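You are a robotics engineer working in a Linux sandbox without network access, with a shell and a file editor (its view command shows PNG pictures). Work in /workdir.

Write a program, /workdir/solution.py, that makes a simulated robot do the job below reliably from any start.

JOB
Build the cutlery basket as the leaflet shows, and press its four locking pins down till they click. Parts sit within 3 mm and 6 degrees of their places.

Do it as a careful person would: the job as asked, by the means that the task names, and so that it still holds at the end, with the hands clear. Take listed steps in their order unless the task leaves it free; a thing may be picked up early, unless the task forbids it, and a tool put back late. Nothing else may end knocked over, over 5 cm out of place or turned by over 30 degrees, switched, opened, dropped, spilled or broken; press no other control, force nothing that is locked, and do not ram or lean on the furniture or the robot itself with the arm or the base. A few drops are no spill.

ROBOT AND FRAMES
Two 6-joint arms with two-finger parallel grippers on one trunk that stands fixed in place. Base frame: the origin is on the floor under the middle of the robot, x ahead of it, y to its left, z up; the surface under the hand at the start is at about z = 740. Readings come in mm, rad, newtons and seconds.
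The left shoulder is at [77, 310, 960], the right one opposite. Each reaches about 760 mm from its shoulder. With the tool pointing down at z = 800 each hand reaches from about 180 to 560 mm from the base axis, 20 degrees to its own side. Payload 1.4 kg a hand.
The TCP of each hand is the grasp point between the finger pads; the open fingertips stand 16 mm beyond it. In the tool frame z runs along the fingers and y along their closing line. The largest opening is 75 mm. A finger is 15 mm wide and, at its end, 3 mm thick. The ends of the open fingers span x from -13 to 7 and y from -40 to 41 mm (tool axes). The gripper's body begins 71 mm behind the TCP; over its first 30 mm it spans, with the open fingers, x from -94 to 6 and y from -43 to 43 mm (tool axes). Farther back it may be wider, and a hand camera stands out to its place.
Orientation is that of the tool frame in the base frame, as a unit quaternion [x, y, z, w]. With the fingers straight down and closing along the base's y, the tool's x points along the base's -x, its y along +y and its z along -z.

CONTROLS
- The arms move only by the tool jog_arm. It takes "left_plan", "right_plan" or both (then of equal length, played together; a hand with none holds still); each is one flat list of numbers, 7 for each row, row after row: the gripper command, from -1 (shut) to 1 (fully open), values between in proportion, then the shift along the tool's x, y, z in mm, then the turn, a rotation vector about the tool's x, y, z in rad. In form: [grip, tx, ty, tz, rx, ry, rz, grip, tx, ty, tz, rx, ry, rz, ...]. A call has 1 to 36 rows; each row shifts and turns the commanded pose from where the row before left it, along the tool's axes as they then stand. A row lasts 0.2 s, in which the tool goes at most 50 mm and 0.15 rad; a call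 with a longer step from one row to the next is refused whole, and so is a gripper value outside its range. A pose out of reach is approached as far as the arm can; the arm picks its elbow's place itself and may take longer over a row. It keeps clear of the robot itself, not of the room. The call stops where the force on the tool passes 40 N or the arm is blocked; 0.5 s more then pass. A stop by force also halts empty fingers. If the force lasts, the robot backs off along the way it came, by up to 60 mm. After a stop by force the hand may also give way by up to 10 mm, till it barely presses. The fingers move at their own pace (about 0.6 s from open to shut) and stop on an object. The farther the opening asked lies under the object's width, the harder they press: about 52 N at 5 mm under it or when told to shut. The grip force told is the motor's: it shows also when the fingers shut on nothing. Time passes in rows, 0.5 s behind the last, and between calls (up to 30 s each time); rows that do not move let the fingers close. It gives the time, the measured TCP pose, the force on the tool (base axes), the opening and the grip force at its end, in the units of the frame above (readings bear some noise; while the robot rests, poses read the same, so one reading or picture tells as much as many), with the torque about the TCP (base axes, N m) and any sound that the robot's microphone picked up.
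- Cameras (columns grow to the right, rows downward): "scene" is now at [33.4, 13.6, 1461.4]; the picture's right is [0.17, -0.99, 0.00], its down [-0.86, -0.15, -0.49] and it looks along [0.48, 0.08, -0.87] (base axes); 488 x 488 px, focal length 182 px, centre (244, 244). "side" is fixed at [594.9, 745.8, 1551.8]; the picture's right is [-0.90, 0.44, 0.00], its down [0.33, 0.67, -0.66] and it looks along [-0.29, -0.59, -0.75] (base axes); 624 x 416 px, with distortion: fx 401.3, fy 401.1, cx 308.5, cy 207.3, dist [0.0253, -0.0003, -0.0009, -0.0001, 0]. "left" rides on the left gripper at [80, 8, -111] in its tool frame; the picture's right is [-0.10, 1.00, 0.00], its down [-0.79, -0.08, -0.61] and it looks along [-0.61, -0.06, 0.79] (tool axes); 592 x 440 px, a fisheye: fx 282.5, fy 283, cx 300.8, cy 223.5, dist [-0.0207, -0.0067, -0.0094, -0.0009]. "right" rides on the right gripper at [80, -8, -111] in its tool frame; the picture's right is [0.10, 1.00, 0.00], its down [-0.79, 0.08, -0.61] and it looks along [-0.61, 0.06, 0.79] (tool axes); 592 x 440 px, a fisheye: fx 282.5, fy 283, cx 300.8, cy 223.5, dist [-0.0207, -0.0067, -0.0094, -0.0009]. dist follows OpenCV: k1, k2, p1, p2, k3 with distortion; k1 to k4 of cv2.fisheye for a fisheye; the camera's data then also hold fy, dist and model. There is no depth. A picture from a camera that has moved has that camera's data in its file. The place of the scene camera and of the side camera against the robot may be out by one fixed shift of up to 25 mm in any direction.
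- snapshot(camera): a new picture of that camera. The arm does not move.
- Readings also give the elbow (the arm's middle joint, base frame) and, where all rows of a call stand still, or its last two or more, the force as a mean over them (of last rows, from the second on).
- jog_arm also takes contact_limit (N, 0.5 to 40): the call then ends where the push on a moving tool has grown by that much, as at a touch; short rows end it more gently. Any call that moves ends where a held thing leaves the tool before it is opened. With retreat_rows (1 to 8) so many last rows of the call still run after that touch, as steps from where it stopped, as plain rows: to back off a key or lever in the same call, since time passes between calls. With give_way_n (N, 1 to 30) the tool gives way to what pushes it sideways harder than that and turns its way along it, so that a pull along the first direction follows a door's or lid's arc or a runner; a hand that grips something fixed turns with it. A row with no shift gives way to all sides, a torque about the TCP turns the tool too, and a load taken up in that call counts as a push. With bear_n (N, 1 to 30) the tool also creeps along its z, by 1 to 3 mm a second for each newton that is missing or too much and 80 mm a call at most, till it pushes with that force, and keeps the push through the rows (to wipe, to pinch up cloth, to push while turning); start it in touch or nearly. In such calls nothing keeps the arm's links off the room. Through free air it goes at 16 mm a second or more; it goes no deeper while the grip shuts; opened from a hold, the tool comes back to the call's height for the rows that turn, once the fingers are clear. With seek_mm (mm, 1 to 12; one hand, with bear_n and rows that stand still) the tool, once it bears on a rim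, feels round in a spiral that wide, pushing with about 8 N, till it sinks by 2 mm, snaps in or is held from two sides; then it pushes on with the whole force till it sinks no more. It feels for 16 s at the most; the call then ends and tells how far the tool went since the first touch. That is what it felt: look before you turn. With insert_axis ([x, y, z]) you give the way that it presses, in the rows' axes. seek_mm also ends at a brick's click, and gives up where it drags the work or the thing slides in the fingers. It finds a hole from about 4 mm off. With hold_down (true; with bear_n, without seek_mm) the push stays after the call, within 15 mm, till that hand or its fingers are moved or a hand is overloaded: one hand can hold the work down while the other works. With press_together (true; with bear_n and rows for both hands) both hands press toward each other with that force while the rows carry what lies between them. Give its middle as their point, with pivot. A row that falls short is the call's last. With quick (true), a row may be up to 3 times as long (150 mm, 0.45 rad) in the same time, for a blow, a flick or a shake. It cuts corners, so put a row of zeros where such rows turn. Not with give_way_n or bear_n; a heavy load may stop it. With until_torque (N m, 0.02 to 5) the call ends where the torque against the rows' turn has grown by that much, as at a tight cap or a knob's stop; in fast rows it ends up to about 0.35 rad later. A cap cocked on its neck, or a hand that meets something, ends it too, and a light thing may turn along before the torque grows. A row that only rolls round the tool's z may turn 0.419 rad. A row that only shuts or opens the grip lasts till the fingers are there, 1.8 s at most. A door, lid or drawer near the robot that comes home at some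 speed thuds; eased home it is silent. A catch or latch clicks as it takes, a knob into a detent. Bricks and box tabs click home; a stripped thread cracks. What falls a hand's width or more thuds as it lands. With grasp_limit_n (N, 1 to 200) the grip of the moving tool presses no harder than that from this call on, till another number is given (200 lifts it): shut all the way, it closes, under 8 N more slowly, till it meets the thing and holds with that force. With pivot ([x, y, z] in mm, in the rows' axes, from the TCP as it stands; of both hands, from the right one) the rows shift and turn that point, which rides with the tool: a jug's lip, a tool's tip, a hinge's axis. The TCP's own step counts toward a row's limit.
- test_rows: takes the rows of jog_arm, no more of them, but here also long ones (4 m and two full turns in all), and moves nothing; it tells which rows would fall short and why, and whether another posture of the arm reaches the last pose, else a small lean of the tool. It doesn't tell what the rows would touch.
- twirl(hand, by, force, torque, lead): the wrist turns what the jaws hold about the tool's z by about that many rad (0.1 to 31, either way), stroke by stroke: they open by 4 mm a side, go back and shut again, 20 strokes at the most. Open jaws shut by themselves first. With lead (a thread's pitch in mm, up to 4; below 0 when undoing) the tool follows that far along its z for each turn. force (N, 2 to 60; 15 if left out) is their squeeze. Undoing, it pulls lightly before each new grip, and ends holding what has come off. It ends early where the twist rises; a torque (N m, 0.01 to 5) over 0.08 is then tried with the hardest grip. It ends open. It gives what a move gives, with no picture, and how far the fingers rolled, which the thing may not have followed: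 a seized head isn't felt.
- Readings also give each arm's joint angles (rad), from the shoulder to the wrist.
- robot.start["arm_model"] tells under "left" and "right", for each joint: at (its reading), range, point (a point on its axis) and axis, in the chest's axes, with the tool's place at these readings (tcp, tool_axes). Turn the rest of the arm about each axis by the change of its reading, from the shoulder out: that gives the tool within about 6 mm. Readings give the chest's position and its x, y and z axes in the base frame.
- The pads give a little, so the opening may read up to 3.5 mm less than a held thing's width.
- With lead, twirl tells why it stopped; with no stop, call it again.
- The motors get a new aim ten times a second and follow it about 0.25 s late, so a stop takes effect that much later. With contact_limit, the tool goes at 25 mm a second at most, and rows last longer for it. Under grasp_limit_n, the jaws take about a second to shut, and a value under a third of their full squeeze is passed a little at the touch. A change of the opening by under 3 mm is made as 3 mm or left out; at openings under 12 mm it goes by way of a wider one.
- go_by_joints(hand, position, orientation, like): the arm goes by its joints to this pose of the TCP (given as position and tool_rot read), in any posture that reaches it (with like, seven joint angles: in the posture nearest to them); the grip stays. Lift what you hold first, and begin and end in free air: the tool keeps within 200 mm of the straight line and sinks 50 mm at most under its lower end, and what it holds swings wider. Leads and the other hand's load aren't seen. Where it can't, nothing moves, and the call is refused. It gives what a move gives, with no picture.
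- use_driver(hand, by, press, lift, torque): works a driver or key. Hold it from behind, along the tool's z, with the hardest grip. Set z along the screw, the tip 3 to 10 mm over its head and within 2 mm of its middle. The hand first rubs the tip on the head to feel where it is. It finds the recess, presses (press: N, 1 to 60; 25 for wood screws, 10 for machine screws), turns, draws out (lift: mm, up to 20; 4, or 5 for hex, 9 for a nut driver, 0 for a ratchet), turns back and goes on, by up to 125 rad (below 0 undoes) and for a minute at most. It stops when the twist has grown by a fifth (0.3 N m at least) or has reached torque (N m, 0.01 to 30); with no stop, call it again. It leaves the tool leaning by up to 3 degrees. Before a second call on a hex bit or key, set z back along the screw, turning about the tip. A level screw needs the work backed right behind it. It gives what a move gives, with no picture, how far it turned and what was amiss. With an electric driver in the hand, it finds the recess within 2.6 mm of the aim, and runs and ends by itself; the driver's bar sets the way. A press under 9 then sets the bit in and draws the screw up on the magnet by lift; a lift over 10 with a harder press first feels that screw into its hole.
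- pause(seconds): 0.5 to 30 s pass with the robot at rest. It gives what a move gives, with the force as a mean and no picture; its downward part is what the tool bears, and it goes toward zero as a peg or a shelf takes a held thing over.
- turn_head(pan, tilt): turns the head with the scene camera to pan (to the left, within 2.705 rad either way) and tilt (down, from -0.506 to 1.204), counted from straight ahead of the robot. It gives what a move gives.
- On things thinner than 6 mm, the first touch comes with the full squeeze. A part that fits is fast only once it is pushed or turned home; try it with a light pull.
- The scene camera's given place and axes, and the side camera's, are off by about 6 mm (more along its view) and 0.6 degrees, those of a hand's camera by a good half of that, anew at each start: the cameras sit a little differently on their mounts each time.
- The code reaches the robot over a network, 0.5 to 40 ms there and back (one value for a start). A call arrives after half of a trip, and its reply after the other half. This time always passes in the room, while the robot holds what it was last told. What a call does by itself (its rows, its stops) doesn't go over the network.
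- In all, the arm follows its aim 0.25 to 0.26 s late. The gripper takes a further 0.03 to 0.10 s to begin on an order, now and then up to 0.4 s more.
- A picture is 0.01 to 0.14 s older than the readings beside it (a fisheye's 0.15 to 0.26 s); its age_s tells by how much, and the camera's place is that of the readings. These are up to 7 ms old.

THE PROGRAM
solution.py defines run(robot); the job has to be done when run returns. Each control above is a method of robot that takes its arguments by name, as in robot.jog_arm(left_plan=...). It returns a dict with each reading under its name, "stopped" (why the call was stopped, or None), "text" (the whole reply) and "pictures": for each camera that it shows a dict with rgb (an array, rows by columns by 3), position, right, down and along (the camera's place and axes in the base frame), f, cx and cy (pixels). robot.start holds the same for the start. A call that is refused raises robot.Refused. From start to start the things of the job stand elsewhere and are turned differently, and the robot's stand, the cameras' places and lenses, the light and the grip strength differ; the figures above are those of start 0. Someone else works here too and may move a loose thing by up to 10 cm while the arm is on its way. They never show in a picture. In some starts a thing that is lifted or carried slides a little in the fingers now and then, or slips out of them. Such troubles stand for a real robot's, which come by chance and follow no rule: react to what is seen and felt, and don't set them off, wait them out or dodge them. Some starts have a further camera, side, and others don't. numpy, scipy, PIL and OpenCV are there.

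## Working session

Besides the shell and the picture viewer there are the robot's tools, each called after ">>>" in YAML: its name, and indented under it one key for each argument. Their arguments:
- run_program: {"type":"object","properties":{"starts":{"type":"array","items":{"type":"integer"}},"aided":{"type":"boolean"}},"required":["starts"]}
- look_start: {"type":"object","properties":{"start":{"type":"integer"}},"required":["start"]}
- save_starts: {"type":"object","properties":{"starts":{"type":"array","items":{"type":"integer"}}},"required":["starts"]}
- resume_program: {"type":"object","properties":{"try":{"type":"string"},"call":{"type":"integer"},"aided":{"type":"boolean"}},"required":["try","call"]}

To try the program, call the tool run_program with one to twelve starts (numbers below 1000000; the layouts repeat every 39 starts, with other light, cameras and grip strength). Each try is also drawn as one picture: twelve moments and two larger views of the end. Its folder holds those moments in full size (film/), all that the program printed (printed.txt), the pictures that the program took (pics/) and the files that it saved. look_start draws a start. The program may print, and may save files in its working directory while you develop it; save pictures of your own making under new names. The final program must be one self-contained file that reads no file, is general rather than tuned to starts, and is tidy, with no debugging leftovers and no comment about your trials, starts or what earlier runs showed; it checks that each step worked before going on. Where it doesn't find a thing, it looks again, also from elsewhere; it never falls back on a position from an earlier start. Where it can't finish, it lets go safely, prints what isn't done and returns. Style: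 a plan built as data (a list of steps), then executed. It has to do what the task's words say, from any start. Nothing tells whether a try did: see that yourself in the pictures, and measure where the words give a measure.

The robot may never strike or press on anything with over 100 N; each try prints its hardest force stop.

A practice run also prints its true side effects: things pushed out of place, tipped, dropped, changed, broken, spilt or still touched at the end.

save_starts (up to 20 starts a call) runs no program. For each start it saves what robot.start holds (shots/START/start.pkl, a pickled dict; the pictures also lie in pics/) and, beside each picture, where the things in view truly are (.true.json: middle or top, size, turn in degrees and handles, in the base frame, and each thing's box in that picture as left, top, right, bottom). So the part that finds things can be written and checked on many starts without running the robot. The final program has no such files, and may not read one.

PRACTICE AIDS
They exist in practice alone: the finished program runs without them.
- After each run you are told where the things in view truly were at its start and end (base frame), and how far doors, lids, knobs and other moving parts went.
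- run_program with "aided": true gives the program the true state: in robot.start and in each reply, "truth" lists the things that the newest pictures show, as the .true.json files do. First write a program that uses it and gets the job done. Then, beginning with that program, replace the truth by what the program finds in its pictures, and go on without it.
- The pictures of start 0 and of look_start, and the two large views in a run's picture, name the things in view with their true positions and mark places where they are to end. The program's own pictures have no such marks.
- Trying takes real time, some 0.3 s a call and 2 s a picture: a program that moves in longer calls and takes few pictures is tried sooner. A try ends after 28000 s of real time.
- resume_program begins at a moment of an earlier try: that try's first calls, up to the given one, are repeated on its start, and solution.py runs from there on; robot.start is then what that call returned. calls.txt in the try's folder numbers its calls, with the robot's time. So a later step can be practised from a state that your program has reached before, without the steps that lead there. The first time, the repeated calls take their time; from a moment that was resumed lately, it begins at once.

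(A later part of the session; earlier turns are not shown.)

```bash
cd /workdir; wc -l src/*.py dev/*.py; cat dev/build.sh; cat src/a_base.py src/b_models.py
```

```text
   198 src/a_base.py
   274 src/b_models.py
   205 src/c_view.py
   288 src/d_world.py
   284 src/e_find.py
   138 src/f_arm.py
   112 src/g_plan.py
   170 src/h_grips.py
   284 src/i_work.py
   300 src/j_job.py
    50 dev/arm0.py
    57 dev/ds.py
    59 dev/ex0.py
    39 dev/ex1.py
    27 dev/ex2.py
    24 dev/ex3.py
    46 dev/ex4.py
    29 dev/ex5.py
    11 dev/ex6.py
    13 dev/ex7.py
    34 dev/exlib.py
    49 dev/fake.py
    21 dev/fing0.py
    60 dev/fing1.py
    71 dev/geo0.py
    29 dev/geo1.py
    22 dev/geo2.py
    42 dev/kin.py
    97 dev/log.py
    14 dev/mont.py
  2159 dev/sol.py
     6 dev/sub.py
    28 dev/t1.py
    20 dev/t10.py
    26 dev/t11.py
    20 dev/t12.py
    13 dev/t13.py
    18 dev/t14.py
    20 dev/t15.py
    13 dev/t16.py
    24 dev/t17.py
    14 dev/t18.py
    18 dev/t19.py
    20 dev/t2.py
    24 dev/t20.py
    24 dev/t21.py
    15 dev/t3.py
    32 dev/t4.py
    11 dev/t5.py
    13 dev/t6.py
    22 dev/t7.py
    11 dev/t8.py
    13 dev/t9.py
    18 dev/t_kin.py
  5629 total
#!/bin/bash
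cd /workdir; cat src/[a-z]_*.py > dev/sol.py; cp dev/sol.py solution.py; for f in "$@"; do cat $f >> solution.py; done
"""Builds the cutlery basket: dividers, corner posts, top rail and locking pins.

The arms' readings are only roughly true, so everything is measured with the hand
cameras.  A Kalman filter holds the poses of all things, of the parts in the fingers and
the errors of both arms, and fits the things' edges to every picture.  Lengths are in mm.
"""
import itertools
from dataclasses import dataclass

import cv2
import numpy as np
from scipy.spatial.transform import Rotation

TABLE = 740.0
X, Y, Z = np.eye(3)
DEG = np.pi / 180


class Trouble(Exception):
    """A step did not work out."""


# ---------------------------------------------------------------- poses

def rot(vector):
    vector = np.array(vector, float)
    return Rotation.from_rotvec(vector.reshape(-1, 3)).as_matrix().reshape(vector.shape + (3,))


def rotvec(matrix):
    return Rotation.from_matrix(np.array(matrix)).as_rotvec()


def frame(axes=np.eye(3), origin=(0, 0, 0)):
    axes, origin = np.asarray(axes, float), np.asarray(origin, float)
    pose = np.zeros(np.broadcast_shapes(axes.shape[:-2], origin.shape[:-1]) + (4, 4))
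    pose[..., :3, :3], pose[..., :3, 3], pose[..., 3, 3] = axes, origin, 1
    return pose


def at(x=0.0, y=0.0, z=0.0, yaw=0.0):
    return frame(rot(Z * yaw), (x, y, z))


def turned(vector):
    return frame(rot(vector))


def moved(pose, step):
    return frame(origin=step) @ pose


def inverse(pose):
    return np.linalg.inv(pose)


def apply(pose, points):
    return np.asarray(points, float) @ np.swapaxes(pose[..., :3, :3], -1, -2) + (
        pose[..., None, :3, 3] if pose.ndim > 2 else pose[:3, 3])


def yaw_of(pose):
    return np.arctan2(pose[1, 0], pose[0, 0])


def wrap(angle, period=2 * np.pi):
    return (angle + period / 2) % period - period / 2


def norm(vectors):
    return np.linalg.norm(vectors, axis=-1)


def unit(vectors):
    vectors = np.asarray(vectors, float)
    return vectors / (norm(vectors)[..., None] + 1e-12)


def dot(a, b):
    return (a * b).sum(-1)


def angle_between(a, b):
    return np.arccos(np.clip(dot(unit(a), unit(b)), -1, 1))


def along(axis, origin=(0, 0, 0)):
    """Frames whose z is the given axis."""
    axis = unit(axis)
    side = unit(np.cross(np.where(abs(axis[..., 2:]) > 0.9, -X, Z), axis))
    return frame(np.stack([np.cross(side, axis), side, axis], -1), origin)


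def adjoint(pose):
    """Turns a small motion in a frame's own axes into one about the base's origin."""
    axes = pose[..., :3, :3]
    return np.block([[axes, np.cross(pose[..., :3, 3:], axes, axis=-2)], [0 * axes, axes]])


def between(a, b, shares):
    shares = np.asarray(shares, float)[:, None]
    turn = rotvec(a[:3, :3].T @ b[:3, :3])
    return frame(a[:3, :3] @ rot(shares * turn), a[:3, 3] + shares * (b[:3, 3] - a[:3, 3]))


def combos(*lists):
    return np.array(list(itertools.product(*lists)), float)


# ---------------------------------------------------------------- kinematics

MIRROR = np.diag([1.0, -1.0, 1.0, 1.0])
SHOULDER = np.array([60.0, -300.0, 960.1])
SHOULDER_OUT, UPPER_ARM, WRIST, HAND, TCP_OFFSET = 20.0, 264.0, 74.0, 166.3, 44.0
FOREARM, FOREARM_BEND = np.hypot(245, 60), np.arctan2(60, 245)
JOINT_LOW = np.array([-2.583, -1.536, 0.40, -1.536, 0.035, -2.059])
JOINT_HIGH = np.array([3.019, 2.059, 3.054, 1.536, 3.107, 2.059])


def sided(side, pose):
    """The left arm is the mirror image of the right one."""
    return MIRROR @ pose @ MIRROR if side == "left" else pose


def wrist_axes(swing, pitch, lean):
    out = np.stack([np.cos(swing), np.sin(swing), 0 * swing], -1)
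    across = np.cross(Z, out)
    ahead = np.sin(pitch)[..., None] * out + np.cos(pitch)[..., None] * Z
    hinge = np.cross(across, ahead)
    sin, cos = np.sin(lean)[..., None], np.cos(lean)[..., None]
    return out, across, ahead, np.stack([hinge, sin * across - cos * ahead, sin * ahead + cos * across], -1)


def chain(side, q):
    """The tool's pose, and a point and the axis of each joint."""
    q = np.moveaxis(np.asarray(q, float), -1, 0)
    out, across, ahead, axes = wrist_axes(q[0], q[1] + q[2] + q[3], q[4])

    def link(length, angle):
        return length * (np.sin(angle)[..., None] * out + np.cos(angle)[..., None] * Z)

    shoulder = SHOULDER + SHOULDER_OUT * out
    elbow = shoulder + link(UPPER_ARM, q[1])
    wrist = elbow + link(FOREARM, q[1] + q[2] - FOREARM_BEND)
    centre = wrist + WRIST * ahead
    tool = axes @ rot(q[5][..., None] * Z)
    pose = frame(tool, centre + HAND * tool[..., 2] + TCP_OFFSET * tool[..., 0])
    points = np.stack([SHOULDER + 0 * out, shoulder, elbow, wrist, centre, centre], -2)
    hinges = np.stack([Z + 0 * out, across, across, across, axes[..., 0], axes[..., 2]], -2)
    if side == "left":
        points, hinges = points * [1, -1, 1], hinges * [-1, 1, -1]
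    return sided(side, pose), points, hinges


def forward(side, q):
    return chain(side, q)[0]


def joint_motions(side, q):
    """The motion about the base's origin that each joint gives (6 by 6)."""
    _, points, hinges = chain(side, q)
    return np.concatenate([np.cross(points, hinges), hinges], -1).swapaxes(-1, -2)


def solve_joints(side, pose):
    """Joint angles for tool poses, and how far (rad) they keep from the joints' ends."""
    pose = sided(side, pose)
    tool_x, tool_z = pose[..., :3, 0], pose[..., :3, 2]
    centre = pose[..., :3, 3] - HAND * tool_z - TCP_OFFSET * tool_x - SHOULDER
    swing = np.arctan2(centre[..., 1], centre[..., 0])
    out = np.stack([np.cos(swing), np.sin(swing), 0 * swing], -1)
    pitch = np.arctan2(dot(tool_z, out), tool_z[..., 2]) % (2 * np.pi)
    lean = np.arccos(np.clip(dot(tool_z, np.cross(Z, out)), -1, 1))
    axes = wrist_axes(swing, pitch, lean)[3]
    roll = np.arctan2(dot(tool_x, axes[..., 1]), dot(tool_x, axes[..., 0]))
    reach = dot(centre, out) - SHOULDER_OUT - WRIST * np.sin(pitch)
    rise = centre[..., 2] - WRIST * np.cos(pitch)
    cos = (reach ** 2 + rise ** 2 - UPPER_ARM ** 2 - FOREARM ** 2) / (2 * UPPER_ARM * FOREARM)
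    bend = np.arccos(np.clip(cos, -1, 1))
    lift = np.arctan2(reach, rise) - np.arctan2(FOREARM * np.sin(bend), UPPER_ARM + FOREARM * np.cos(bend))
    elbow = bend + FOREARM_BEND
    q = np.stack([swing, lift, elbow, pitch - lift - elbow, lean, roll], -1)
    return q, np.minimum(q - JOINT_LOW, JOINT_HIGH - q).min(-1) - np.maximum(cos - 1, 0)


def gravity_loads(side, q):
    """The weight's torque on each joint, in rough units (kg m)."""
    pose, points, hinges = chain(side, q)
    elbow, wrist, centre = (points[..., i, :] for i in (2, 3, 4))
    masses = [(2, 1.3, (points[..., 1, :] + elbow) / 2), (3, 1.0, (elbow + wrist) / 2), (4, 0.45, (wrist + centre) / 2),
              (6, 0.8, centre + 60 * pose[..., :3, 2] + 8 * pose[..., :3, 0])]
    loads = np.zeros(np.shape(q))
    for joints, mass, place in masses:
        torque = dot(np.cross(place[..., None, :] - points, -Z), hinges)
        loads[..., :joints] += mass / 1000 * torque[..., :joints]
    return loads


# ---------------------------------------------------------------- the things' shapes

BLUE, YELLOW, RED, WHITE, GREY, STEEL, DARK = range(7)

BASKET_HALF, BASKET_HIGH, FLOOR = np.array([140.0, 105.0]), 70.0, 4.0
WALL, RIBBED_WALL = 6.0, 8.7
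CORNERS = combos((-126, 126), (-91, 91))
LONG_SLOTS, SHORT_SLOTS = (-33.2, 33.2), (-67.25, 0.0, 67.25)
DIVIDER_HIGH, DIVIDER_THICK = 76.0, 4.0
RAIL_HIGH, RAIL_BAR = 14.0, 15.5
POST_LONG, POST_RADIUS, SPIGOT_RADIUS, BORE_RADIUS = 71.0, 11.4, 7.5, 4.0
SPIGOT = 12.5
SHOULDER_AT = POST_LONG / 2 - SPIGOT
PIN_LONG, PIN_RADIUS, HEAD_RADIUS, HEAD_HIGH = 98.0, 3.5, 11.8, 15.5
TRAY_HALF, TRAY_FLOOR, TRAY_RIM = np.array([170.4, 135.5]), 4.0, 11.0
RACK_HALF, RACK_HOLES = 93.7, (-75.0, -25.0, 25.0, 75.0)
POST_RACK_Y, POST_RACK_HIGH, PIN_RACK_Y, PIN_RACK_HIGH = 27.5, 21.0, -27.0, 44.0
CLIP_ROWS = (-90.0, -45.0, 0.0, 45.0, 90.0)
LEAFLET_WIDE, LEAFLET_HIGH, LEAFLET_LEAN = 420.0, 297.0, 30 * DEG


class Shape:
    """Boxes and upright cylinders that fill a thing, and points on its edges.

    An edge point holds its place, its tangent, the normals of the two faces that meet
    there, its colour, and whether it also shows where it is no outline (the first face
    is then the brighter one)."""

    def __init__(self, colour):
        self.colour = colour
        self.solids = np.zeros((0, 8))
        self.edges = np.zeros((0, 14))
        self.barrels = []

    def solid(self, low, high, round_=False, colour=None):
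        low, high = np.minimum(low, high), np.maximum(low, high)
        row = [*(low + high) / 2, *(high - low) / 2, round_, self.colour if colour is None else colour]
        self.solids = np.vstack([self.solids, row])

    def _add(self, places, tangents, first, second, colour, crease):
        columns = np.broadcast_arrays(places, tangents, first, second)
        tags = np.tile([self.colour if colour is None else colour, crease], (len(places), 1))
        self.edges = np.vstack([self.edges, np.hstack([*columns, tags])])

    def line(self, a, b, first, second, step=5.0, colour=None, crease=False):
        a, b = np.array(a, float), np.array(b, float)
        count = max(1, round(norm(b - a) / step))
        shares = (np.arange(count) + 0.5)[:, None] / count
        self._add(a + shares * (b - a), unit(b - a), first, second, colour, crease)

    def ring(self, centre, radius, first=Z, hole=False, count=16, colour=None, crease=False):
        angles = np.arange(count) * 2 * np.pi / count
        out = np.stack([np.cos(angles), np.sin(angles), 0 * angles], -1)
        self._add(centre + radius * out, np.cross(Z, out), first, -out if hole else out, colour, crease)

    def oblong(self, centre, half, first=Z, hole=False, cut=(5, 5), **look):
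        for sign, (out, run, k) in itertools.product((-1, 1), ((X, Y, 0), (Y, X, 1))):
            middle, reach = centre + sign * half[k] * out, (half[1 - k] - cut[k]) * run
            self.line(middle - reach, middle + reach, first, out * (-sign if hole else sign), **look)

    def barrel(self, low, high, radius, xy=(0, 0), colour=None, step=4.0, fill=True):
        colour = self.colour if colour is None else colour
        count = max(1, round((high - low - 2) / step))
        heights = low + 1 + (np.arange(count) + 0.5) / count * (high - low - 2)
        self.barrels += [(*xy, z, radius, colour) for z in heights]
        if fill:
            self.solid((xy[0] - radius, xy[1] - radius, low), (xy[0] + radius, xy[1] + radius, high), True, colour)

    def balls(self):
        """Balls (x, y, z, radius) that roughly fill the shape."""
        balls = []
        for row in self.solids:
            radius = row[3:6].min()
            spans = [np.linspace(-half, half, 1 + int(np.ceil(half / 11))) for half in row[3:6] - radius]
            balls += [(*place, radius) for place in row[:3] + combos(*spans)]
        return np.array(balls)

    def outline(self, eye):
        """The edge points that show from a place, each with the way out of its face."""
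        place, tangent, first, second = (self.edges[:, i:i + 3] for i in (0, 3, 6, 9))
        sight = unit(eye - place)
        a, b = dot(first, sight), dot(second, sight)
        crease = self.edges[:, 13] > 0
        shows = np.where(crease, a > 0.12, (a * b < 0) | ((np.minimum(a, b) < 0.03) & (np.maximum(a, b) > 0)))
        out = np.where((a > b)[:, None] | crease[:, None], second, first)
        rows = np.hstack([place, tangent, out, self.edges[:, 12:13], (crease & (b > 0))[:, None]])[shows]
        if self.barrels:
            barrels = np.array(self.barrels)
            away = (eye - barrels[:, :3]) * [1, 1, 0]
            cos = np.minimum(barrels[:, 3] / (norm(away) + 1e-9), 1)[:, None]
            for sign in (-1, 1):
                out = cos * unit(away) + sign * np.sqrt(1 - cos ** 2) * np.cross(Z, unit(away))
                sides = np.hstack([barrels[:, :3] + barrels[:, 3:4] * out, Z + 0 * out, out, barrels[:, 4:], 0 * cos])
                rows = np.vstack([rows, sides[cos[:, 0] < 0.9]])
        return rows


def frame_shape(high, wall):
    """What basket and rail share: four walls, and corner blocks with a hole in each."""
    shape = Shape(BLUE)
    x, y = BASKET_HALF
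    for sign in (-1, 1):
        shape.solid((-112, sign * (y - wall), 0), (112, sign * y, high))
        shape.solid((sign * (x - wall), -77, 0), (sign * x, 77, high))
    shape.oblong(high * Z, BASKET_HALF, crease=True)
    shape.oblong(high * Z, BASKET_HALF - wall, hole=True, cut=(30 - wall, 30 - wall), crease=True)
    for corner in CORNERS:
        sx, sy = np.sign(corner)
        shape.solid((*corner - 14, 0), (*corner + 14, high))
        shape.ring((*corner, high), 7.45, hole=True, crease=True)
        shape.line((sx * 112, sy * 81, high), (sx * 112, sy * (y - wall - 1), high), Z, -sx * X, 4, crease=True)
        shape.line((sx * 116, sy * 77, high), (sx * (x - wall - 1), sy * 77, high), Z, -sy * Y, 4, crease=True)
    return shape


def basket_shape():
    shape = frame_shape(BASKET_HIGH, WALL)
    shape.solid((*-BASKET_HALF, 0), (*BASKET_HALF, FLOOR))
    shape.oblong(0.7 * Z, BASKET_HALF - 0.5, -Z, step=10)
    for corner in CORNERS:
        shape.barrel(0, BASKET_HIGH, 5, np.sign(corner) * (BASKET_HALF - 5), step=6, fill=False)
    return shape


def divider_shape(length, colour, notches):
    shape = Shape(colour)
    half, thick = length / 2, DIVIDER_THICK / 2
    shape.solid((-half, -thick, 0), (half, thick, DIVIDER_HIGH))
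    ends = [-half, *(x + side * 5 for x in notches for side in (-1, 1)), half]
    for sign in (-1, 1):
        for a, b in zip(ends[::2], ends[1::2]):
            shape.line((a + 2, sign * thick, DIVIDER_HIGH), (b - 2, sign * thick, DIVIDER_HIGH), Z, sign * Y, 6)
        shape.line((-half + 4, sign * thick, 0), (half - 4, sign * thick, 0), -Z, sign * Y, 10)
        for end in (-1, 1):
            shape.line((end * half, sign * thick, 4), (end * half, sign * thick, DIVIDER_HIGH - 2), end * X, sign * Y, 4)
        shape.line((sign * half, -1.2, DIVIDER_HIGH), (sign * half, 1.2, DIVIDER_HIGH), Z, sign * X, 0.6)
    return shape


def post_shape():
    """The origin is at the middle."""
    shape = Shape(GREY)
    end = POST_LONG / 2
    shape.barrel(-SHOULDER_AT, SHOULDER_AT, POST_RADIUS, step=3)
    shape.solid((-SPIGOT_RADIUS, -SPIGOT_RADIUS, 1 - end), (SPIGOT_RADIUS, SPIGOT_RADIUS, end - 1), True)
    for sign in (-1, 1):
        shape.barrel(*sorted((sign * SHOULDER_AT, sign * (end - 2))), SPIGOT_RADIUS, step=2.5, fill=False)
        shape.ring(sign * SHOULDER_AT * Z, POST_RADIUS, sign * Z, count=20)
        shape.ring(sign * (end - 1) * Z, SPIGOT_RADIUS - 0.6, sign * Z)
        shape.ring(sign * end * Z, BORE_RADIUS, sign * Z, hole=True, count=12, crease=True)
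    return shape


def pin_shape():
    """The origin is at the tip."""
    shape = Shape(RED)
    neck = PIN_LONG - HEAD_HIGH
    shape.barrel(2, neck, PIN_RADIUS, colour=STEEL, step=3)
    shape.barrel(neck, PIN_LONG - 2, HEAD_RADIUS, step=2.5)
    shape.ring(neck * Z, HEAD_RADIUS, -Z, count=28)
    shape.ring((PIN_LONG - 2) * Z, HEAD_RADIUS, count=28)
    shape.ring(0.7 * Z, PIN_RADIUS - 0.7, -Z, count=12, colour=STEEL)
    return shape


def tray_shape(racks):
    shape = Shape(DARK)
    x, y = TRAY_HALF
    shape.solid((-x, -y, 0), (x, y, TRAY_FLOOR))
    for sign in (-1, 1):
        shape.solid((-x, sign * (y - 4), 0), (x, sign * y, TRAY_RIM))
        shape.solid((sign * (x - 4), -y, 0), (sign * x, y, TRAY_RIM))
    shape.oblong(TRAY_RIM * Z, TRAY_HALF, cut=(20, 20), step=12)
    for y, half, high, hole in racks:
        shape.solid((-RACK_HALF, y - half, 0), (RACK_HALF, y + half, high), colour=WHITE)
        shape.oblong(np.array([0, y, high]), (RACK_HALF, half), colour=WHITE, crease=True)
        for x in RACK_HOLES:
            shape.ring((x, y, high), hole, hole=True, count=12, colour=WHITE, crease=True)
    return shape


def leaflet_shape():
    """The origin is at the middle of the lower edge; z runs up the sheet, x into it."""
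    shape = Shape(WHITE)
    half = LEAFLET_WIDE / 2
    shape.solid((0, -half, 0), (30, half, LEAFLET_HIGH))
    for z, out in ((0, -Z), (LEAFLET_HIGH, Z)):
        shape.line((0, -half, z), (0, half, z), -X, out, 8, crease=True)
    for sign in (-1, 1):
        shape.line((0, sign * half, 0), (0, sign * half, LEAFLET_HIGH), -X, sign * Y, 8, crease=True)
    return shape


SHAPES = {
    "basket": basket_shape(),
    "rail": frame_shape(RAIL_HIGH, RAIL_BAR),
    "long divider": divider_shape(266, YELLOW, SHORT_SLOTS),
    "short divider": divider_shape(196, WHITE, ()),
    "post": post_shape(),
    "pin": pin_shape(),
    "rail tray": tray_shape([(POST_RACK_Y, 18.3, POST_RACK_HIGH, 8.4), (PIN_RACK_Y, 15.6, PIN_RACK_HIGH, 4.9)]),
    "divider tray": tray_shape([]),
    "leaflet": leaflet_shape(),
}

# The right hand's fingers in tool axes, y counting outward from the pad: the back's outline, and the pad's far edge.
FINGER_BACKS = {-1: [(6.4, 0, 14.2), (7.8, 2.1, 12), (7.7, 5.05, -4.7), (8, 6.7, -14.6), (7.5, 22.3, -51.4), (5.3, 23.95, -62)],
                1: [(5.8, 0, 15.3), (8.1, 1.2, 11.35), (8, 4.35, -6.2), (8.2, 5.85, -15), (8.2, 22.7, -55.5), (8, 22.9, -62.4)]}
FINGER_PADS = {-1: [(-17.3, 0.5, 4.4), (-37, 1.5, -20.5)], 1: [(-17.6, 0.4, 4.4), (-44, 1.3, -30)]}


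def finger_lines(side, opening):
    for sign in (-1, 1):
        way = sign if side == "right" else -sign
        yield way, *(np.array(line[sign]) * [1, way, 1] + way * opening / 2 * Y for line in (FINGER_BACKS, FINGER_PADS))


def fingers_shape(side, opening):
    shape = Shape(DARK)
    to_camera = unit(X - Z)
    for way, back, pad in finger_lines(side, opening):
        shape.line(back[0], back[1], to_camera, Z, 1.0, crease=True)
        for a, b in zip(back[1:], back[2:]):
            shape.line(a, b, to_camera, way * Y, 2.5, crease=True)
        if opening > 18:
            shape.line(*pad, to_camera, -way * Y, 3.0, crease=True)
    return shape


def rod_shape(radius, low, high):
    shape = Shape(DARK)
    shape.barrel(low, high, radius)
    return shape


def stand_shape():
    """The plate that carries both arms, their feet, and the head's mast with room to spare."""
    shape = Shape(DARK)
    shape.solid((-60, -450, 838), (195, 450, 896))
    for y in (-300, 300):
        shape.barrel(896, 1000, 50, (SHOULDER[0], y))
    shape.barrel(896, 1600, 75, (-35, 0))
    return shape


# A finger in slices along the tool's z: the slice's place, its far edge and its thickness.
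FINGER_SLICES = ((13.8, -11, 3.6), (5, -22, 6), (-5, -35, 9), (-16, -50, 12.5), (-29, -68, 17), (-44, -86, 21), (-60, -97, 24))
STAND, UPPER_ARM_ROD, FOREARM_ROD, WRIST_MOTOR = stand_shape(), rod_shape(42, 0, 300), rod_shape(52, -40, 260), rod_shape(38, -30, 98)


def gripper_shape(side, opening):
    shape = Shape(DARK)
    for (z, far, thick), way in itertools.product(FINGER_SLICES, (-1, 1)):
        shape.solid((far, way * opening / 2, min(z + 7, 16)), (8, way * (opening / 2 + thick), z - 7))
    shape.solid((-94, -48, -101), (8, 48, -64))
    shape.barrel(-280, -101, 33, (-TCP_OFFSET, 0))
    y = 9 if side == "left" else -9
    shape.solid((-20, y - 9, -138), (75, y + 9, -118))
    shape.solid((70, y - 15, -140), (107, y + 15, -103))
    return shape


def gripper_balls(side, opening):
    """Balls that cover the fingers closely and the rest with some room to spare."""
    fingers = [(x, way * (opening + thick) / 2, z, thick / 2 + 0.4) for z, far, thick in FINGER_SLICES for way in (-1, 1)
               for x in np.linspace(far + thick / 2, 7.5 - thick / 2, 6)]
    camera = 9 if side == "left" else -9
    body = [(x, y, -80, 14) for x, y in combos(np.linspace(-86, -2, 5), np.linspace(-36, 36, 4))]
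    body += [(x, y, -98, 22) for x, y in combos((-76, -12), (-26, 0, 26))]
    body += [(-TCP_OFFSET, 0, z, 42) for z in (-120, -170)] + [(x, camera, -128, 20) for x in (10, 35, 60)]
    horns = [(-91, way * (opening / 2 + y), -53, 4) for way in (-1, 1) for y in (3, 12, 21)]
    return np.array(fingers + horns + body + [(88, camera, -121, 28)])
```

```bash
cd /workdir; cat src/c_view.py src/d_world.py
```

```text
# ---------------------------------------------------------------- pictures

def nudged(pose, step):
    return pose @ frame(rot(step[3:]), step[:3])


def root_of(cov):
    values, vectors = np.linalg.eigh(cov)
    return vectors * np.sqrt(np.maximum(values, 1e-14))


def tint(rgb, colour):
    """How much pixels have of a colour."""
    red, green, blue = rgb[..., 0], rgb[..., 1], rgb[..., 2]
    if colour == BLUE:
        return blue - red
    if colour == YELLOW:
        return (red + green) / 2 - blue
    if colour == RED:
        return red - green
    return rgb.min(-1) if colour == WHITE else -rgb.max(-1)


class Solids:
    """Boxes and cylinders, each with its pose."""

    def __init__(self, placed):
        placed = [(shape.solids, pose) for shape, pose in placed]
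        self.rows = np.vstack([np.zeros((0, 8))] + [rows for rows, _ in placed])
        self.axes = np.vstack([np.zeros((0, 3, 3))] + [np.tile(pose[:3, :3], (len(rows), 1, 1)) for rows, pose in placed])
        self.centres = np.vstack([np.zeros((0, 3))] + [apply(pose, rows[:, :3]) for rows, pose in placed])
        self.halves, self.round = self.rows[:, 3:6], self.rows[:, 6] > 0

    def near(self, place, reach):
        """Those of the solids that come so near to a place."""
        some, keep = Solids([]), norm(np.maximum(abs(self._local(place)) - self.halves, 0)) < reach
        vars(some).update({name: values[keep] for name, values in vars(self).items()})
        return some

    def _local(self, points):
        flat = points.reshape(-1, 3) @ self.axes.transpose(1, 0, 2).reshape(3, -1)
        return flat.reshape(points.shape[:-1] + self.centres.shape) - np.einsum("si,sij->sj", self.centres, self.axes)

    def hide(self, eye, points, margin=0.0):
        """Which points lie behind a solid."""
        start = self._local(eye)
        way = self._local(points) - start + 1e-9
        halves = self.halves + margin
        first, second = (-halves - start) / way, (halves - start) / way
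        enter, leave = np.minimum(first, second).max(-1), np.maximum(first, second).min(-1)
        square = dot(way[..., :2], way[..., :2])
        middle = -dot(start[..., :2], way[..., :2]) / square
        spread = middle ** 2 - (dot(start[..., :2], start[..., :2]) - halves[:, 0] ** 2) / square
        spread = np.sign(spread) * np.sqrt(abs(spread))
        enter = np.where(self.round, np.maximum(enter, middle - spread), enter)
        leave = np.where(self.round, np.minimum(leave, middle + spread), leave)
        return ((enter < leave) & (leave > 0) & (enter < 1)).any(-1)

    def distance(self, points):
        """How far points are from the nearest solid."""
        x, y, z = np.moveaxis(abs(self._local(points)).astype(np.float32), -1, 0)
        a, b, c = self.halves.T.astype(np.float32)
        x, y, z = np.sqrt(x * x + self.round * y * y) - a, np.where(self.round, -a, y - b), z - c
        outside = np.sqrt(np.maximum(x, 0) ** 2 + np.maximum(y, 0) ** 2 + np.maximum(z, 0) ** 2)
        return (outside + np.minimum(np.maximum(np.maximum(x, y), z), 0)).min(-1, initial=1e3)


@dataclass
class Fit:
    """A shape fitted to a picture: the step from the guess, and what the edges tell of it."""
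    step: np.ndarray
    weight: np.ndarray
    pull: np.ndarray
    points: int = 0
    support: float = 0.0
    used: bool = False

    @property
    def leap(self):
        return norm(self.step[:3]) / 2 + 100 * norm(self.step[3:5])


def merit(fits):
    """How well some fits bear out a guess, from 0 to 1; a few edge points prove little."""
    return sum(fit.points * fit.support for fit in fits) / (20 + sum(fit.points for fit in fits))


class View:
    """A picture from a hand's fisheye camera."""
    STEP = 0.5

    def __init__(self, picture):
        self.rgb = cv2.GaussianBlur(np.asarray(picture["rgb"], np.float32), (0, 0), 0.6)
        self.focal = np.array([picture["f"], picture["fy"]])
        self.centre = np.array([picture["cx"], picture["cy"]])
        self.dist = picture["dist"]
        axes = rot(rotvec(np.transpose([picture["right"], picture["down"], picture["along"]])))
        self.pose = self.told_pose = frame(axes, picture["position"])
        self.hand, self.opening = None, 0.0
        rows, columns = np.indices(self.rgb.shape[:2])
        self.lens = (np.hypot(columns - self.centre[0], rows - self.centre[1]) < 277).astype(np.float32)
        self.lens[:2] = self.lens[-2:] = self.lens[:, :2] = self.lens[:, -2:] = 0
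        self.free = self.lens

    def project(self, points):
        """Pixels of points that are given in the camera's frame."""
        radius = np.hypot(points[..., 0], points[..., 1]) + 1e-9
        angle = np.minimum(np.arctan2(radius, points[..., 2]), 1.25)
        bent = angle * np.polyval([*self.dist[::-1], 1], angle * angle)
        return self.centre + self.focal * points[..., :2] * (bent / radius)[..., None]

    def pixels(self, points):
        return self.project(apply(inverse(self.pose), points))

    @staticmethod
    def sample(image, pixels):
        flat = pixels.reshape(-1, 2).astype(np.float32)
        padded = np.vstack([flat, np.zeros((-len(flat) % 256 or 256, 2), np.float32)]).reshape(-1, 256, 2)
        values = cv2.remap(image, padded, None, cv2.INTER_LINEAR)
        return values.reshape((-1,) + image.shape[2:])[:len(flat)].reshape(pixels.shape[:-1] + image.shape[2:])

    def outline(self, shape, pose, others, mask):
        """A shape's edge points in sight: pixel, normal, pixels per step of the pose, and their rows."""
        eye = self.pose[:3, 3]
        local = inverse(pose) @ self.pose
        rows = shape.outline(local[:3, 3])
        place, tangent, out = rows[:, :3], rows[:, 3:6], rows[:, 6:9]
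        sight = unit(local[:3, 3] - place)
        across = np.cross(sight, tangent)
        steep = norm(across) > 0.2
        across = unit(across) * np.sign(dot(across, out))[:, None]
        pixel, ahead, aside = (self.project(apply(inverse(local), p)) for p in (place, place + tangent / 4, place + across / 4))
        normal = unit((ahead - pixel)[:, ::-1] * [1, -1])
        gain = 4 * dot(aside - pixel, normal)
        normal *= np.sign(gain)[:, None]
        keep = steep & (self.sample(mask, pixel) > 0.99)
        probe = apply(pose, place + 0.4 * across + 1.5 * sight)
        keep[keep] = ~Solids([(shape, pose)]).hide(eye, probe[keep], -0.1)
        keep[keep] = ~others.hide(eye, probe[keep], 0.6)
        slopes = abs(gain)[:, None] * np.hstack([across, np.cross(place, across)])
        return pixel[keep], normal[keep], slopes[keep], rows[keep]

    def edges_near(self, pixel, normal, colours, reach, mask):
        """For each offset along the normals, the nearest edge of the right look and its strength."""
        offsets = np.arange(-reach - 2, reach + 2.1, self.STEP)
        places = pixel[:, None] + offsets[:, None] * normal[:, None]
        rgb = self.sample(self.rgb, places)
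        contrast = np.zeros((len(pixel), len(offsets) - 6))
        slope = np.zeros_like(contrast)
        for colour in np.unique(colours):
            mine = colours == colour
            line = rgb[mine]
            inside, outside = line[:, :-6], line[:, 6:]
            if colour in (GREY, STEEL):
                slope[mine] = norm(line[:, 2:-4] - line[:, 4:-2])
                plain = np.clip((0.42 - np.ptp(inside, axis=-1) / (inside.max(-1) + 20)) / 0.12, 0, 1)
                contrast[mine] = 2.4 * slope[mine] * plain / (np.maximum(inside, outside).mean(-1) + 25)
            else:
                amount = tint(line, colour)
                slope[mine] = amount[:, 2:-4] - amount[:, 4:-2]
                level = np.maximum(abs(amount[:, :-6]), abs(amount[:, 6:]))
                coloured = np.clip(amount[:, :-6] / (inside.max(-1) + 15) / 0.15 - 1, 0, 1) if colour < WHITE else 1
                contrast[mine] = 2 * slope[mine] * coloured / (level + 25)
        left, middle, right = slope[:, :-2], slope[:, 1:-1], slope[:, 2:]
        strength = np.clip((contrast[:, 1:-1] - 0.07) / 0.2, 0, 1)
        peak = (middle >= left) & (middle > right) & (strength > 0) & (self.sample(mask, places[:, 4:-4]) > 0.99)
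        place = offsets[4:-4] + self.STEP * (right - left) / (2 * np.maximum(2 * middle - left - right, 1e-6))
        index = np.arange(peak.shape[1])
        before = np.maximum.accumulate(np.where(peak, index, -999), axis=1)
        after = np.minimum.accumulate(np.where(peak, index, 999)[:, ::-1], axis=1)[:, ::-1]
        nearest = np.clip(np.where(index - before < after - index, before, after), 0, index[-1])
        return np.take_along_axis(place * peak, nearest, 1), np.take_along_axis(strength * peak, nearest, 1)

    def fit(self, shape, pose, cov, others, mask=None):
        """Fits a shape's edges, starting from a pose that is known as well as cov tells."""
        mask = self.free if mask is None else mask
        root, found, dice = root_of(cov), np.zeros(6), np.random.default_rng(0)
        for spread in (1.0, 0.25, 0.0):
            pixel, normal, slopes, rows = self.outline(shape, nudged(pose, root @ found), others, mask)
            if len(pixel) < 6:
                return Fit(np.zeros(6), np.zeros((6, 6)), np.zeros(6))
            gains = slopes @ root
            doubt = spread * np.percentile(norm(gains), 80)
            reach = int(np.clip(3 * doubt + 3, 3, 50))
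            places, strengths = self.edges_near(pixel, normal, rows[:, 9], reach, mask)
            tries = found + 1.3 * spread * dice.normal(size=(int(np.clip(10 * doubt, 1, 70)), 6))
            tries[0] = found
            products = (gains[:, :, None] * gains[:, None]).reshape(-1, 36)
            points = np.arange(len(pixel))
            worth = min(1.0, 60 / len(pixel))
            for blur in np.geomspace(max(1.2, 0.7 * doubt), 0.7, 9 if spread else 4):
                shifts = (tries - found) @ gains.T
                index = np.clip(np.rint((shifts + reach) / self.STEP).astype(int), 0, places.shape[1] - 1)
                edge = places[points, index]
                near = strengths[points, index] * np.exp(-0.5 * ((edge - shifts) / (1.3 * blur)) ** 2)
                weights = near * worth / blur ** 2
                pulls = (weights * (edge + gains @ found)) @ gains
                tries = np.linalg.solve((weights @ products).reshape(-1, 6, 6) + np.eye(6), pulls[..., None])[..., 0]
            best = np.argmax(worth * near.sum(1) - 0.4 * dot(tries, tries))
            guess, found = root @ found, tries[best]
        weights = weights[best]
        return Fit(root @ found, slopes.T @ (weights[:, None] * slopes), (weights * (edge[best] + slopes @ guess)) @ slopes,
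                   len(pixel), near[best].mean())


# ---------------------------------------------------------------- the filter

# How far an arm may be out: the joints' zeros, their sag under weight, the arm's foot and the tool's
# place; then the rest, which changes slowly with posture, and the gears' play, which changes fast.
ARM_DOUBT = np.array([[0.008, 0.01, 0.006, 0.037, 0.022, 0.04], [0, 0.007, 0.005, 0.1, 0.2, 0],
                      [8.5, 2, 1, 0.005, 0.012, 0.001], [0.7, 0.5, 3.5, 0.001, 0.002, 0.005],
                      [0.7, 0.7, 0.5, 0.003, 0.0035, 0.002], [0.0024, 0.0006, 0.0006, 0.001, 0.001, 0.001]])
DRIFT_TRAVEL, PLAY_TRAVEL = 0.6, 0.015
MOUNT_DOUBT = np.array([2.2, 2.2, 3.8, 0.005, 0.005, 0.005])
EDGE_DOUBT = np.diag(np.repeat([0.15, 0.0007], 3) ** 2)
MIDDLE = np.array([400.0, 0.0, 750.0])


def doubts(level, height, tilt, yaw):
    return np.array([level, level, height, tilt, tilt, yaw])


def corrected(pose, error):
    return frame(rot(error[..., 3:]) @ pose[..., :3, :3], pose[..., :3, 3] + error[..., :3])


SEAT_DOUBT = doubts(0.5, 0.7, 0.012, 0.003)


class Thing:
    """Its pose is given in the base frame or, while a hand holds it, in that tool's frame."""

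    def __init__(self, kind, pose, index, base):
        self.kind, self.shape, self.own_pose, self.index = kind, SHAPES[kind], pose, index
        self.base, self.hand, self.fit = base, None, None
        self.lost, self.locked, self.haunts, self.misses = False, False, [], []

    @property
    def pose(self):
        return self.hand.tool() @ self.own_pose if self.hand else self.own_pose

    @property
    def place(self):
        return self.pose[:3, 3]

    @property
    def root(self):
        return self.base.root if self.base else self

    def rides_on(self, other):
        return self is other or (self.base is not None and self.base.rides_on(other))


class Hand:
    """What is known of an arm: its readings, and how far the truth lies from them."""

    def __init__(self, side, world, start):
        self.side, self.world, self.outward = side, world, 1 if side == "left" else -1
        self.errors = np.zeros(ARM_DOUBT.size)
        self.index, self.mount_index = world.grow(ARM_DOUBT.ravel()), world.grow(MOUNT_DOUBT)
        self.joints = np.delete(start[side + "_joint angles"], 2)
        self.read(start)
        self.mount = self.told_mount = inverse(self.read_pose) @ View(start["pictures"][side]).told_pose
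        world.hands.append(self)
        slopes = np.zeros((3, len(world.cov)))
        slopes[:, self.index] = self.error_terms(np.array([0.3, 0.4, 1.5, 1.1, np.pi / 2, 0]))[:3]
        world.update(slopes, np.eye(3) / 3.5 ** 2, np.zeros(3))

    def read(self, reply):
        pose = forward(self.side, np.delete(reply[self.side + "_joint angles"], 2))
        pose[:3, 3] = reply[self.side + "_position"]
        self._arrive(pose, max(0.0, reply[self.side + "_opening"]))

    def recall(self, view):
        """Takes the arm to be where it was when it took a picture."""
        self._arrive(view.told_pose @ inverse(self.told_mount), view.opening)
        view.pose = self.camera()

    def _arrive(self, pose, opening):
        joints = solve_joints(self.side, pose)[0]
        travel = abs(joints - self.joints)
        kept = np.exp(-np.concatenate([np.full(6, norm(travel) / DRIFT_TRAVEL), travel / PLAY_TRAVEL]))
        self.errors[-12:] *= kept
        self.world.fade(self.index[-12:], kept, ARM_DOUBT[-2:].ravel())
        self.joints, self.opening, self.read_pose, self.terms = joints, opening, pose, self.error_terms(joints)

    def error_terms(self, joints):
        """The TCP's shift and the tool's turn that each of the arm's errors gives."""
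        pose, motions = forward(self.side, joints), joint_motions(self.side, joints)
        here = frame(origin=pose[..., :3, 3])
        terms = [motions, motions * gravity_loads(self.side, joints)[..., None, :],
                 adjoint(frame(origin=MIDDLE)), adjoint(pose), adjoint(here), motions]
        return adjoint(inverse(here)) @ np.concatenate(np.broadcast_arrays(*terms), -1)

    def tool(self):
        return corrected(self.read_pose, self.terms @ self.errors)

    def tool_at(self, joints):
        return corrected(forward(self.side, joints), self.error_terms(joints) @ self.errors)

    def joints_for(self, pose):
        """What the joints will read when the tool is truly at a pose, and how far that is from their ends."""
        joints, margin = solve_joints(self.side, corrected(pose, -self.terms @ self.errors))
        for _ in range(2):
            joints, margin = solve_joints(self.side, corrected(pose, -self.error_terms(joints) @ self.errors))
        return joints, margin

    def parts(self):
        """The shapes that make up the arm, with their poses."""
        _, (_, shoulder, elbow, wrist, centre, _), hinges = chain(self.side, self.joints)
        return [(gripper_shape(self.side, self.opening), self.tool()), (UPPER_ARM_ROD, along(elbow - shoulder, shoulder)),
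                (FOREARM_ROD, along(elbow - wrist, wrist + 20 * Z)), (WRIST_MOTOR, along(self.outward * hinges[4], centre))]

    def camera(self):
        return self.tool() @ self.mount

    def motion(self, of_camera=False):
        """How the tool or the camera moves with the filter's state."""
        motion = np.zeros((6, len(self.world.cov)))
        motion[:, self.index] = adjoint(frame(origin=self.tool()[:3, 3])) @ self.terms
        if of_camera:
            motion[:, self.mount_index] = adjoint(self.camera())
        return motion

    def mask(self, view):
        """The part of a picture that the gripper leaves free."""
        covered = np.zeros(view.lens.shape, np.uint8)
        for way, back, pad in finger_lines(self.side, self.opening):
            corners = np.vstack([back, pad[0] + 2.2 * (pad[1] - pad[0]), pad[0], back[0] - 19 * X])
            outline = view.project(apply(inverse(self.mount), corners))
            cv2.fillPoly(covered, [np.rint(outline).astype(np.int32)], 1)
            covered[int(outline[len(back) - 1, 1]):, 105:495] = 1
        return view.lens * (cv2.dilate(covered, np.ones((7, 7), np.uint8)) == 0)


class World:
    """The poses of all things and the arms' errors, with their joint covariance."""

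    def __init__(self):
        self.cov = np.zeros((0, 0))
        self.things, self.hands = [], []
        self.fixtures = [(STAND, np.eye(4))]

    def grow(self, sigmas):
        index = len(self.cov) + np.arange(len(sigmas))
        self.cov = np.pad(self.cov, (0, len(sigmas)))
        self.cov[index, index] = np.square(sigmas)
        return index

    def fade(self, index, kept, sigmas):
        self.cov[index] *= kept[:, None]
        self.cov[:, index] *= kept
        self.cov[index, index] += (1 - kept ** 2) * sigmas ** 2

    def of(self, *kinds):
        return [thing for thing in self.things if thing.kind in kinds]

    def family(self, thing):
        """A thing and all that rests on it."""
        return [rider for rider in self.things if rider.rides_on(thing)]

    def placed(self, without=()):
        """The shapes and poses of all things and arms but those named, and those that are lost."""
        arms = [part for hand in self.hands if hand not in without for part in hand.parts()]
        return [(thing.shape, thing.pose) for thing in self.things if thing not in without and not thing.lost] + arms + self.fixtures

    def solids(self, without=()):
        return Solids(self.placed(without))

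    def motion(self, thing):
        motion = thing.hand.motion() if thing.hand else np.zeros((6, len(self.cov)))
        motion[:, thing.index] = adjoint(thing.pose)
        return motion

    def _tie(self, thing, pose, motion, sigmas):
        """From now on the thing's error is that motion, and a doubt of its own."""
        link = np.eye(len(self.cov))
        link[thing.index] = np.linalg.solve(adjoint(pose), motion)
        self.cov = link @ self.cov @ link.T
        self.cov[thing.index, thing.index] += np.square(sigmas)

    def add(self, kind, pose, sigmas, base=None):
        thing = Thing(kind, pose, self.grow(np.zeros(6)), base)
        self.things.append(thing)
        self.put(thing, pose, sigmas, base)
        return thing

    def put(self, thing, pose, sigmas, base=None):
        """Forgets where a thing was; it is now believed to be at this pose, resting on base."""
        change = pose @ inverse(thing.pose)
        self._tie(thing, pose, self.motion(base) if base else np.zeros((6, len(self.cov))), sigmas)
        thing.own_pose, thing.base, thing.hand = pose, base, None
        for rider in self.things:
            if rider.base is thing:
                self.put(rider, change @ rider.pose, SEAT_DOUBT, thing)

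    def turn_over(self, thing, turn):
        """Gives a thing another of the frames in which it looks the same."""
        self._tie(thing, thing.pose @ turn, self.motion(thing), np.zeros(6))
        thing.own_pose = thing.own_pose @ turn

    def hand_over(self, thing, hand, sigmas, base=None):
        """A hand takes the thing, or with None lets go of it."""
        pose = thing.pose
        self._tie(thing, pose, self.motion(thing) - (hand.motion() if hand else 0), sigmas)
        thing.own_pose, thing.hand, thing.base = inverse(hand.tool()) @ pose if hand else pose, hand, base

    def regrip(self, thing, pose, spread):
        """The held thing now has this pose in the tool, give or take spread times a unit error."""
        self.cov[thing.index], self.cov[:, thing.index] = 0, 0
        self.cov[np.ix_(thing.index, thing.index)] = spread @ spread.T
        thing.own_pose = pose

    def loosen(self, thing, sigmas, pivot=None):
        """The thing may have moved by so much in its own or a pivot's frame, with all that rests on it."""
        spread = np.zeros((len(self.cov), 6))
        for rider in self.family(thing):
            spread[rider.index] = adjoint(inverse(rider.pose) @ (thing.pose if pivot is None else pivot)) * sigmas
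        self.cov += spread @ spread.T

    def doubt(self, thing, base, points):
        """The largest standard error in where points of a thing are against another, along x, y and z."""
        motion = self.motion(thing) - (self.motion(base) if base else 0)
        slopes = adjoint(frame(origin=-apply(thing.pose, points)))[:, :3] @ motion
        return np.sqrt(dot(slopes @ self.cov, slopes)).max(0)

    def update(self, slopes, weight, pull):
        """Takes in a measurement of slopes @ state, given by its normal equations."""
        cross = self.cov @ slopes.T
        gain = cross @ np.linalg.inv(np.eye(len(pull)) + weight @ slopes @ cross)
        self.cov -= gain @ weight @ cross.T
        self.cov = (self.cov + self.cov.T) / 2
        step = gain @ pull
        for thing in self.things:
            thing.own_pose = nudged(thing.own_pose, step[thing.index])
        for hand in self.hands:
            hand.errors += step[hand.index]
            hand.mount = nudged(hand.mount, step[hand.mount_index])

    def match(self, view, shape, pose, motion, others, mask=None, least=0.35):
        """Fits a shape to a picture and, where enough of its edges show, learns from that."""
        view.pose = view.hand.camera()
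        slopes = np.linalg.solve(adjoint(pose), motion - view.hand.motion(of_camera=True))
        fit = view.fit(shape, pose, slopes @ self.cov @ slopes.T + EDGE_DOUBT, others, mask)
        if fit.points >= 12 and fit.support > least + 2.5 / fit.points:
            soften = np.linalg.inv(np.eye(6) + fit.weight @ EDGE_DOUBT * (1 + fit.leap ** 2))
            self.update(slopes, soften @ fit.weight, soften @ fit.pull)
            fit.used = True
        return fit

    def match_thing(self, view, thing, least=0.35):
        return self.match(view, thing.shape, thing.pose, self.motion(thing), self.solids([thing, view.hand]), None, least)

    def backing(self, views, things):
        """How well pictures bear out some things; nothing is learnt from them."""
        fits = []
        for view in views:
            view.hand.recall(view)
            fits += [self.match_thing(view, thing, least=1) for thing in things]
        return merit(fits)

    def reconsider(self, view, root, sigmas, pivot=None):
        """Takes a thing to have moved if a picture shows it far better at a pose within these doubts."""
        view.pose, cov = view.hand.camera(), self.cov.copy()
        thing = max(self.family(root), key=lambda rider: len(
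            view.outline(rider.shape, rider.pose, self.solids([rider, view.hand]), view.free)[0]))
        stayed = self.backing([view], [thing])
        if stayed < 0.6:
            self.loosen(root, sigmas, pivot)
            if self.backing([view], [thing]) > max(stayed + 0.1, 0.42):
                return self.see(view, [thing])
        self.cov = cov

    def view_of(self, hand, picture):
        """A picture just taken; the fingers in it tell how the camera sits."""
        view = View(picture)
        view.hand, view.opening = hand, hand.opening
        hand.recall(view)
        held = Solids([(thing.shape, thing.pose) for thing in self.things if thing.hand is hand])
        self.match(view, fingers_shape(hand.side, hand.opening), hand.tool(), hand.motion(), held, view.lens, 0.45)
        view.free, view.pose = hand.mask(view), hand.camera()
        return view

    def see(self, view, things):
        view.hand.recall(view)
        for thing in things:
            for _ in range(3):
                thing.fit = self.match_thing(view, thing)
                if not thing.fit.used or thing.fit.leap < 3:
                    break
        view.pose = view.hand.camera()
```

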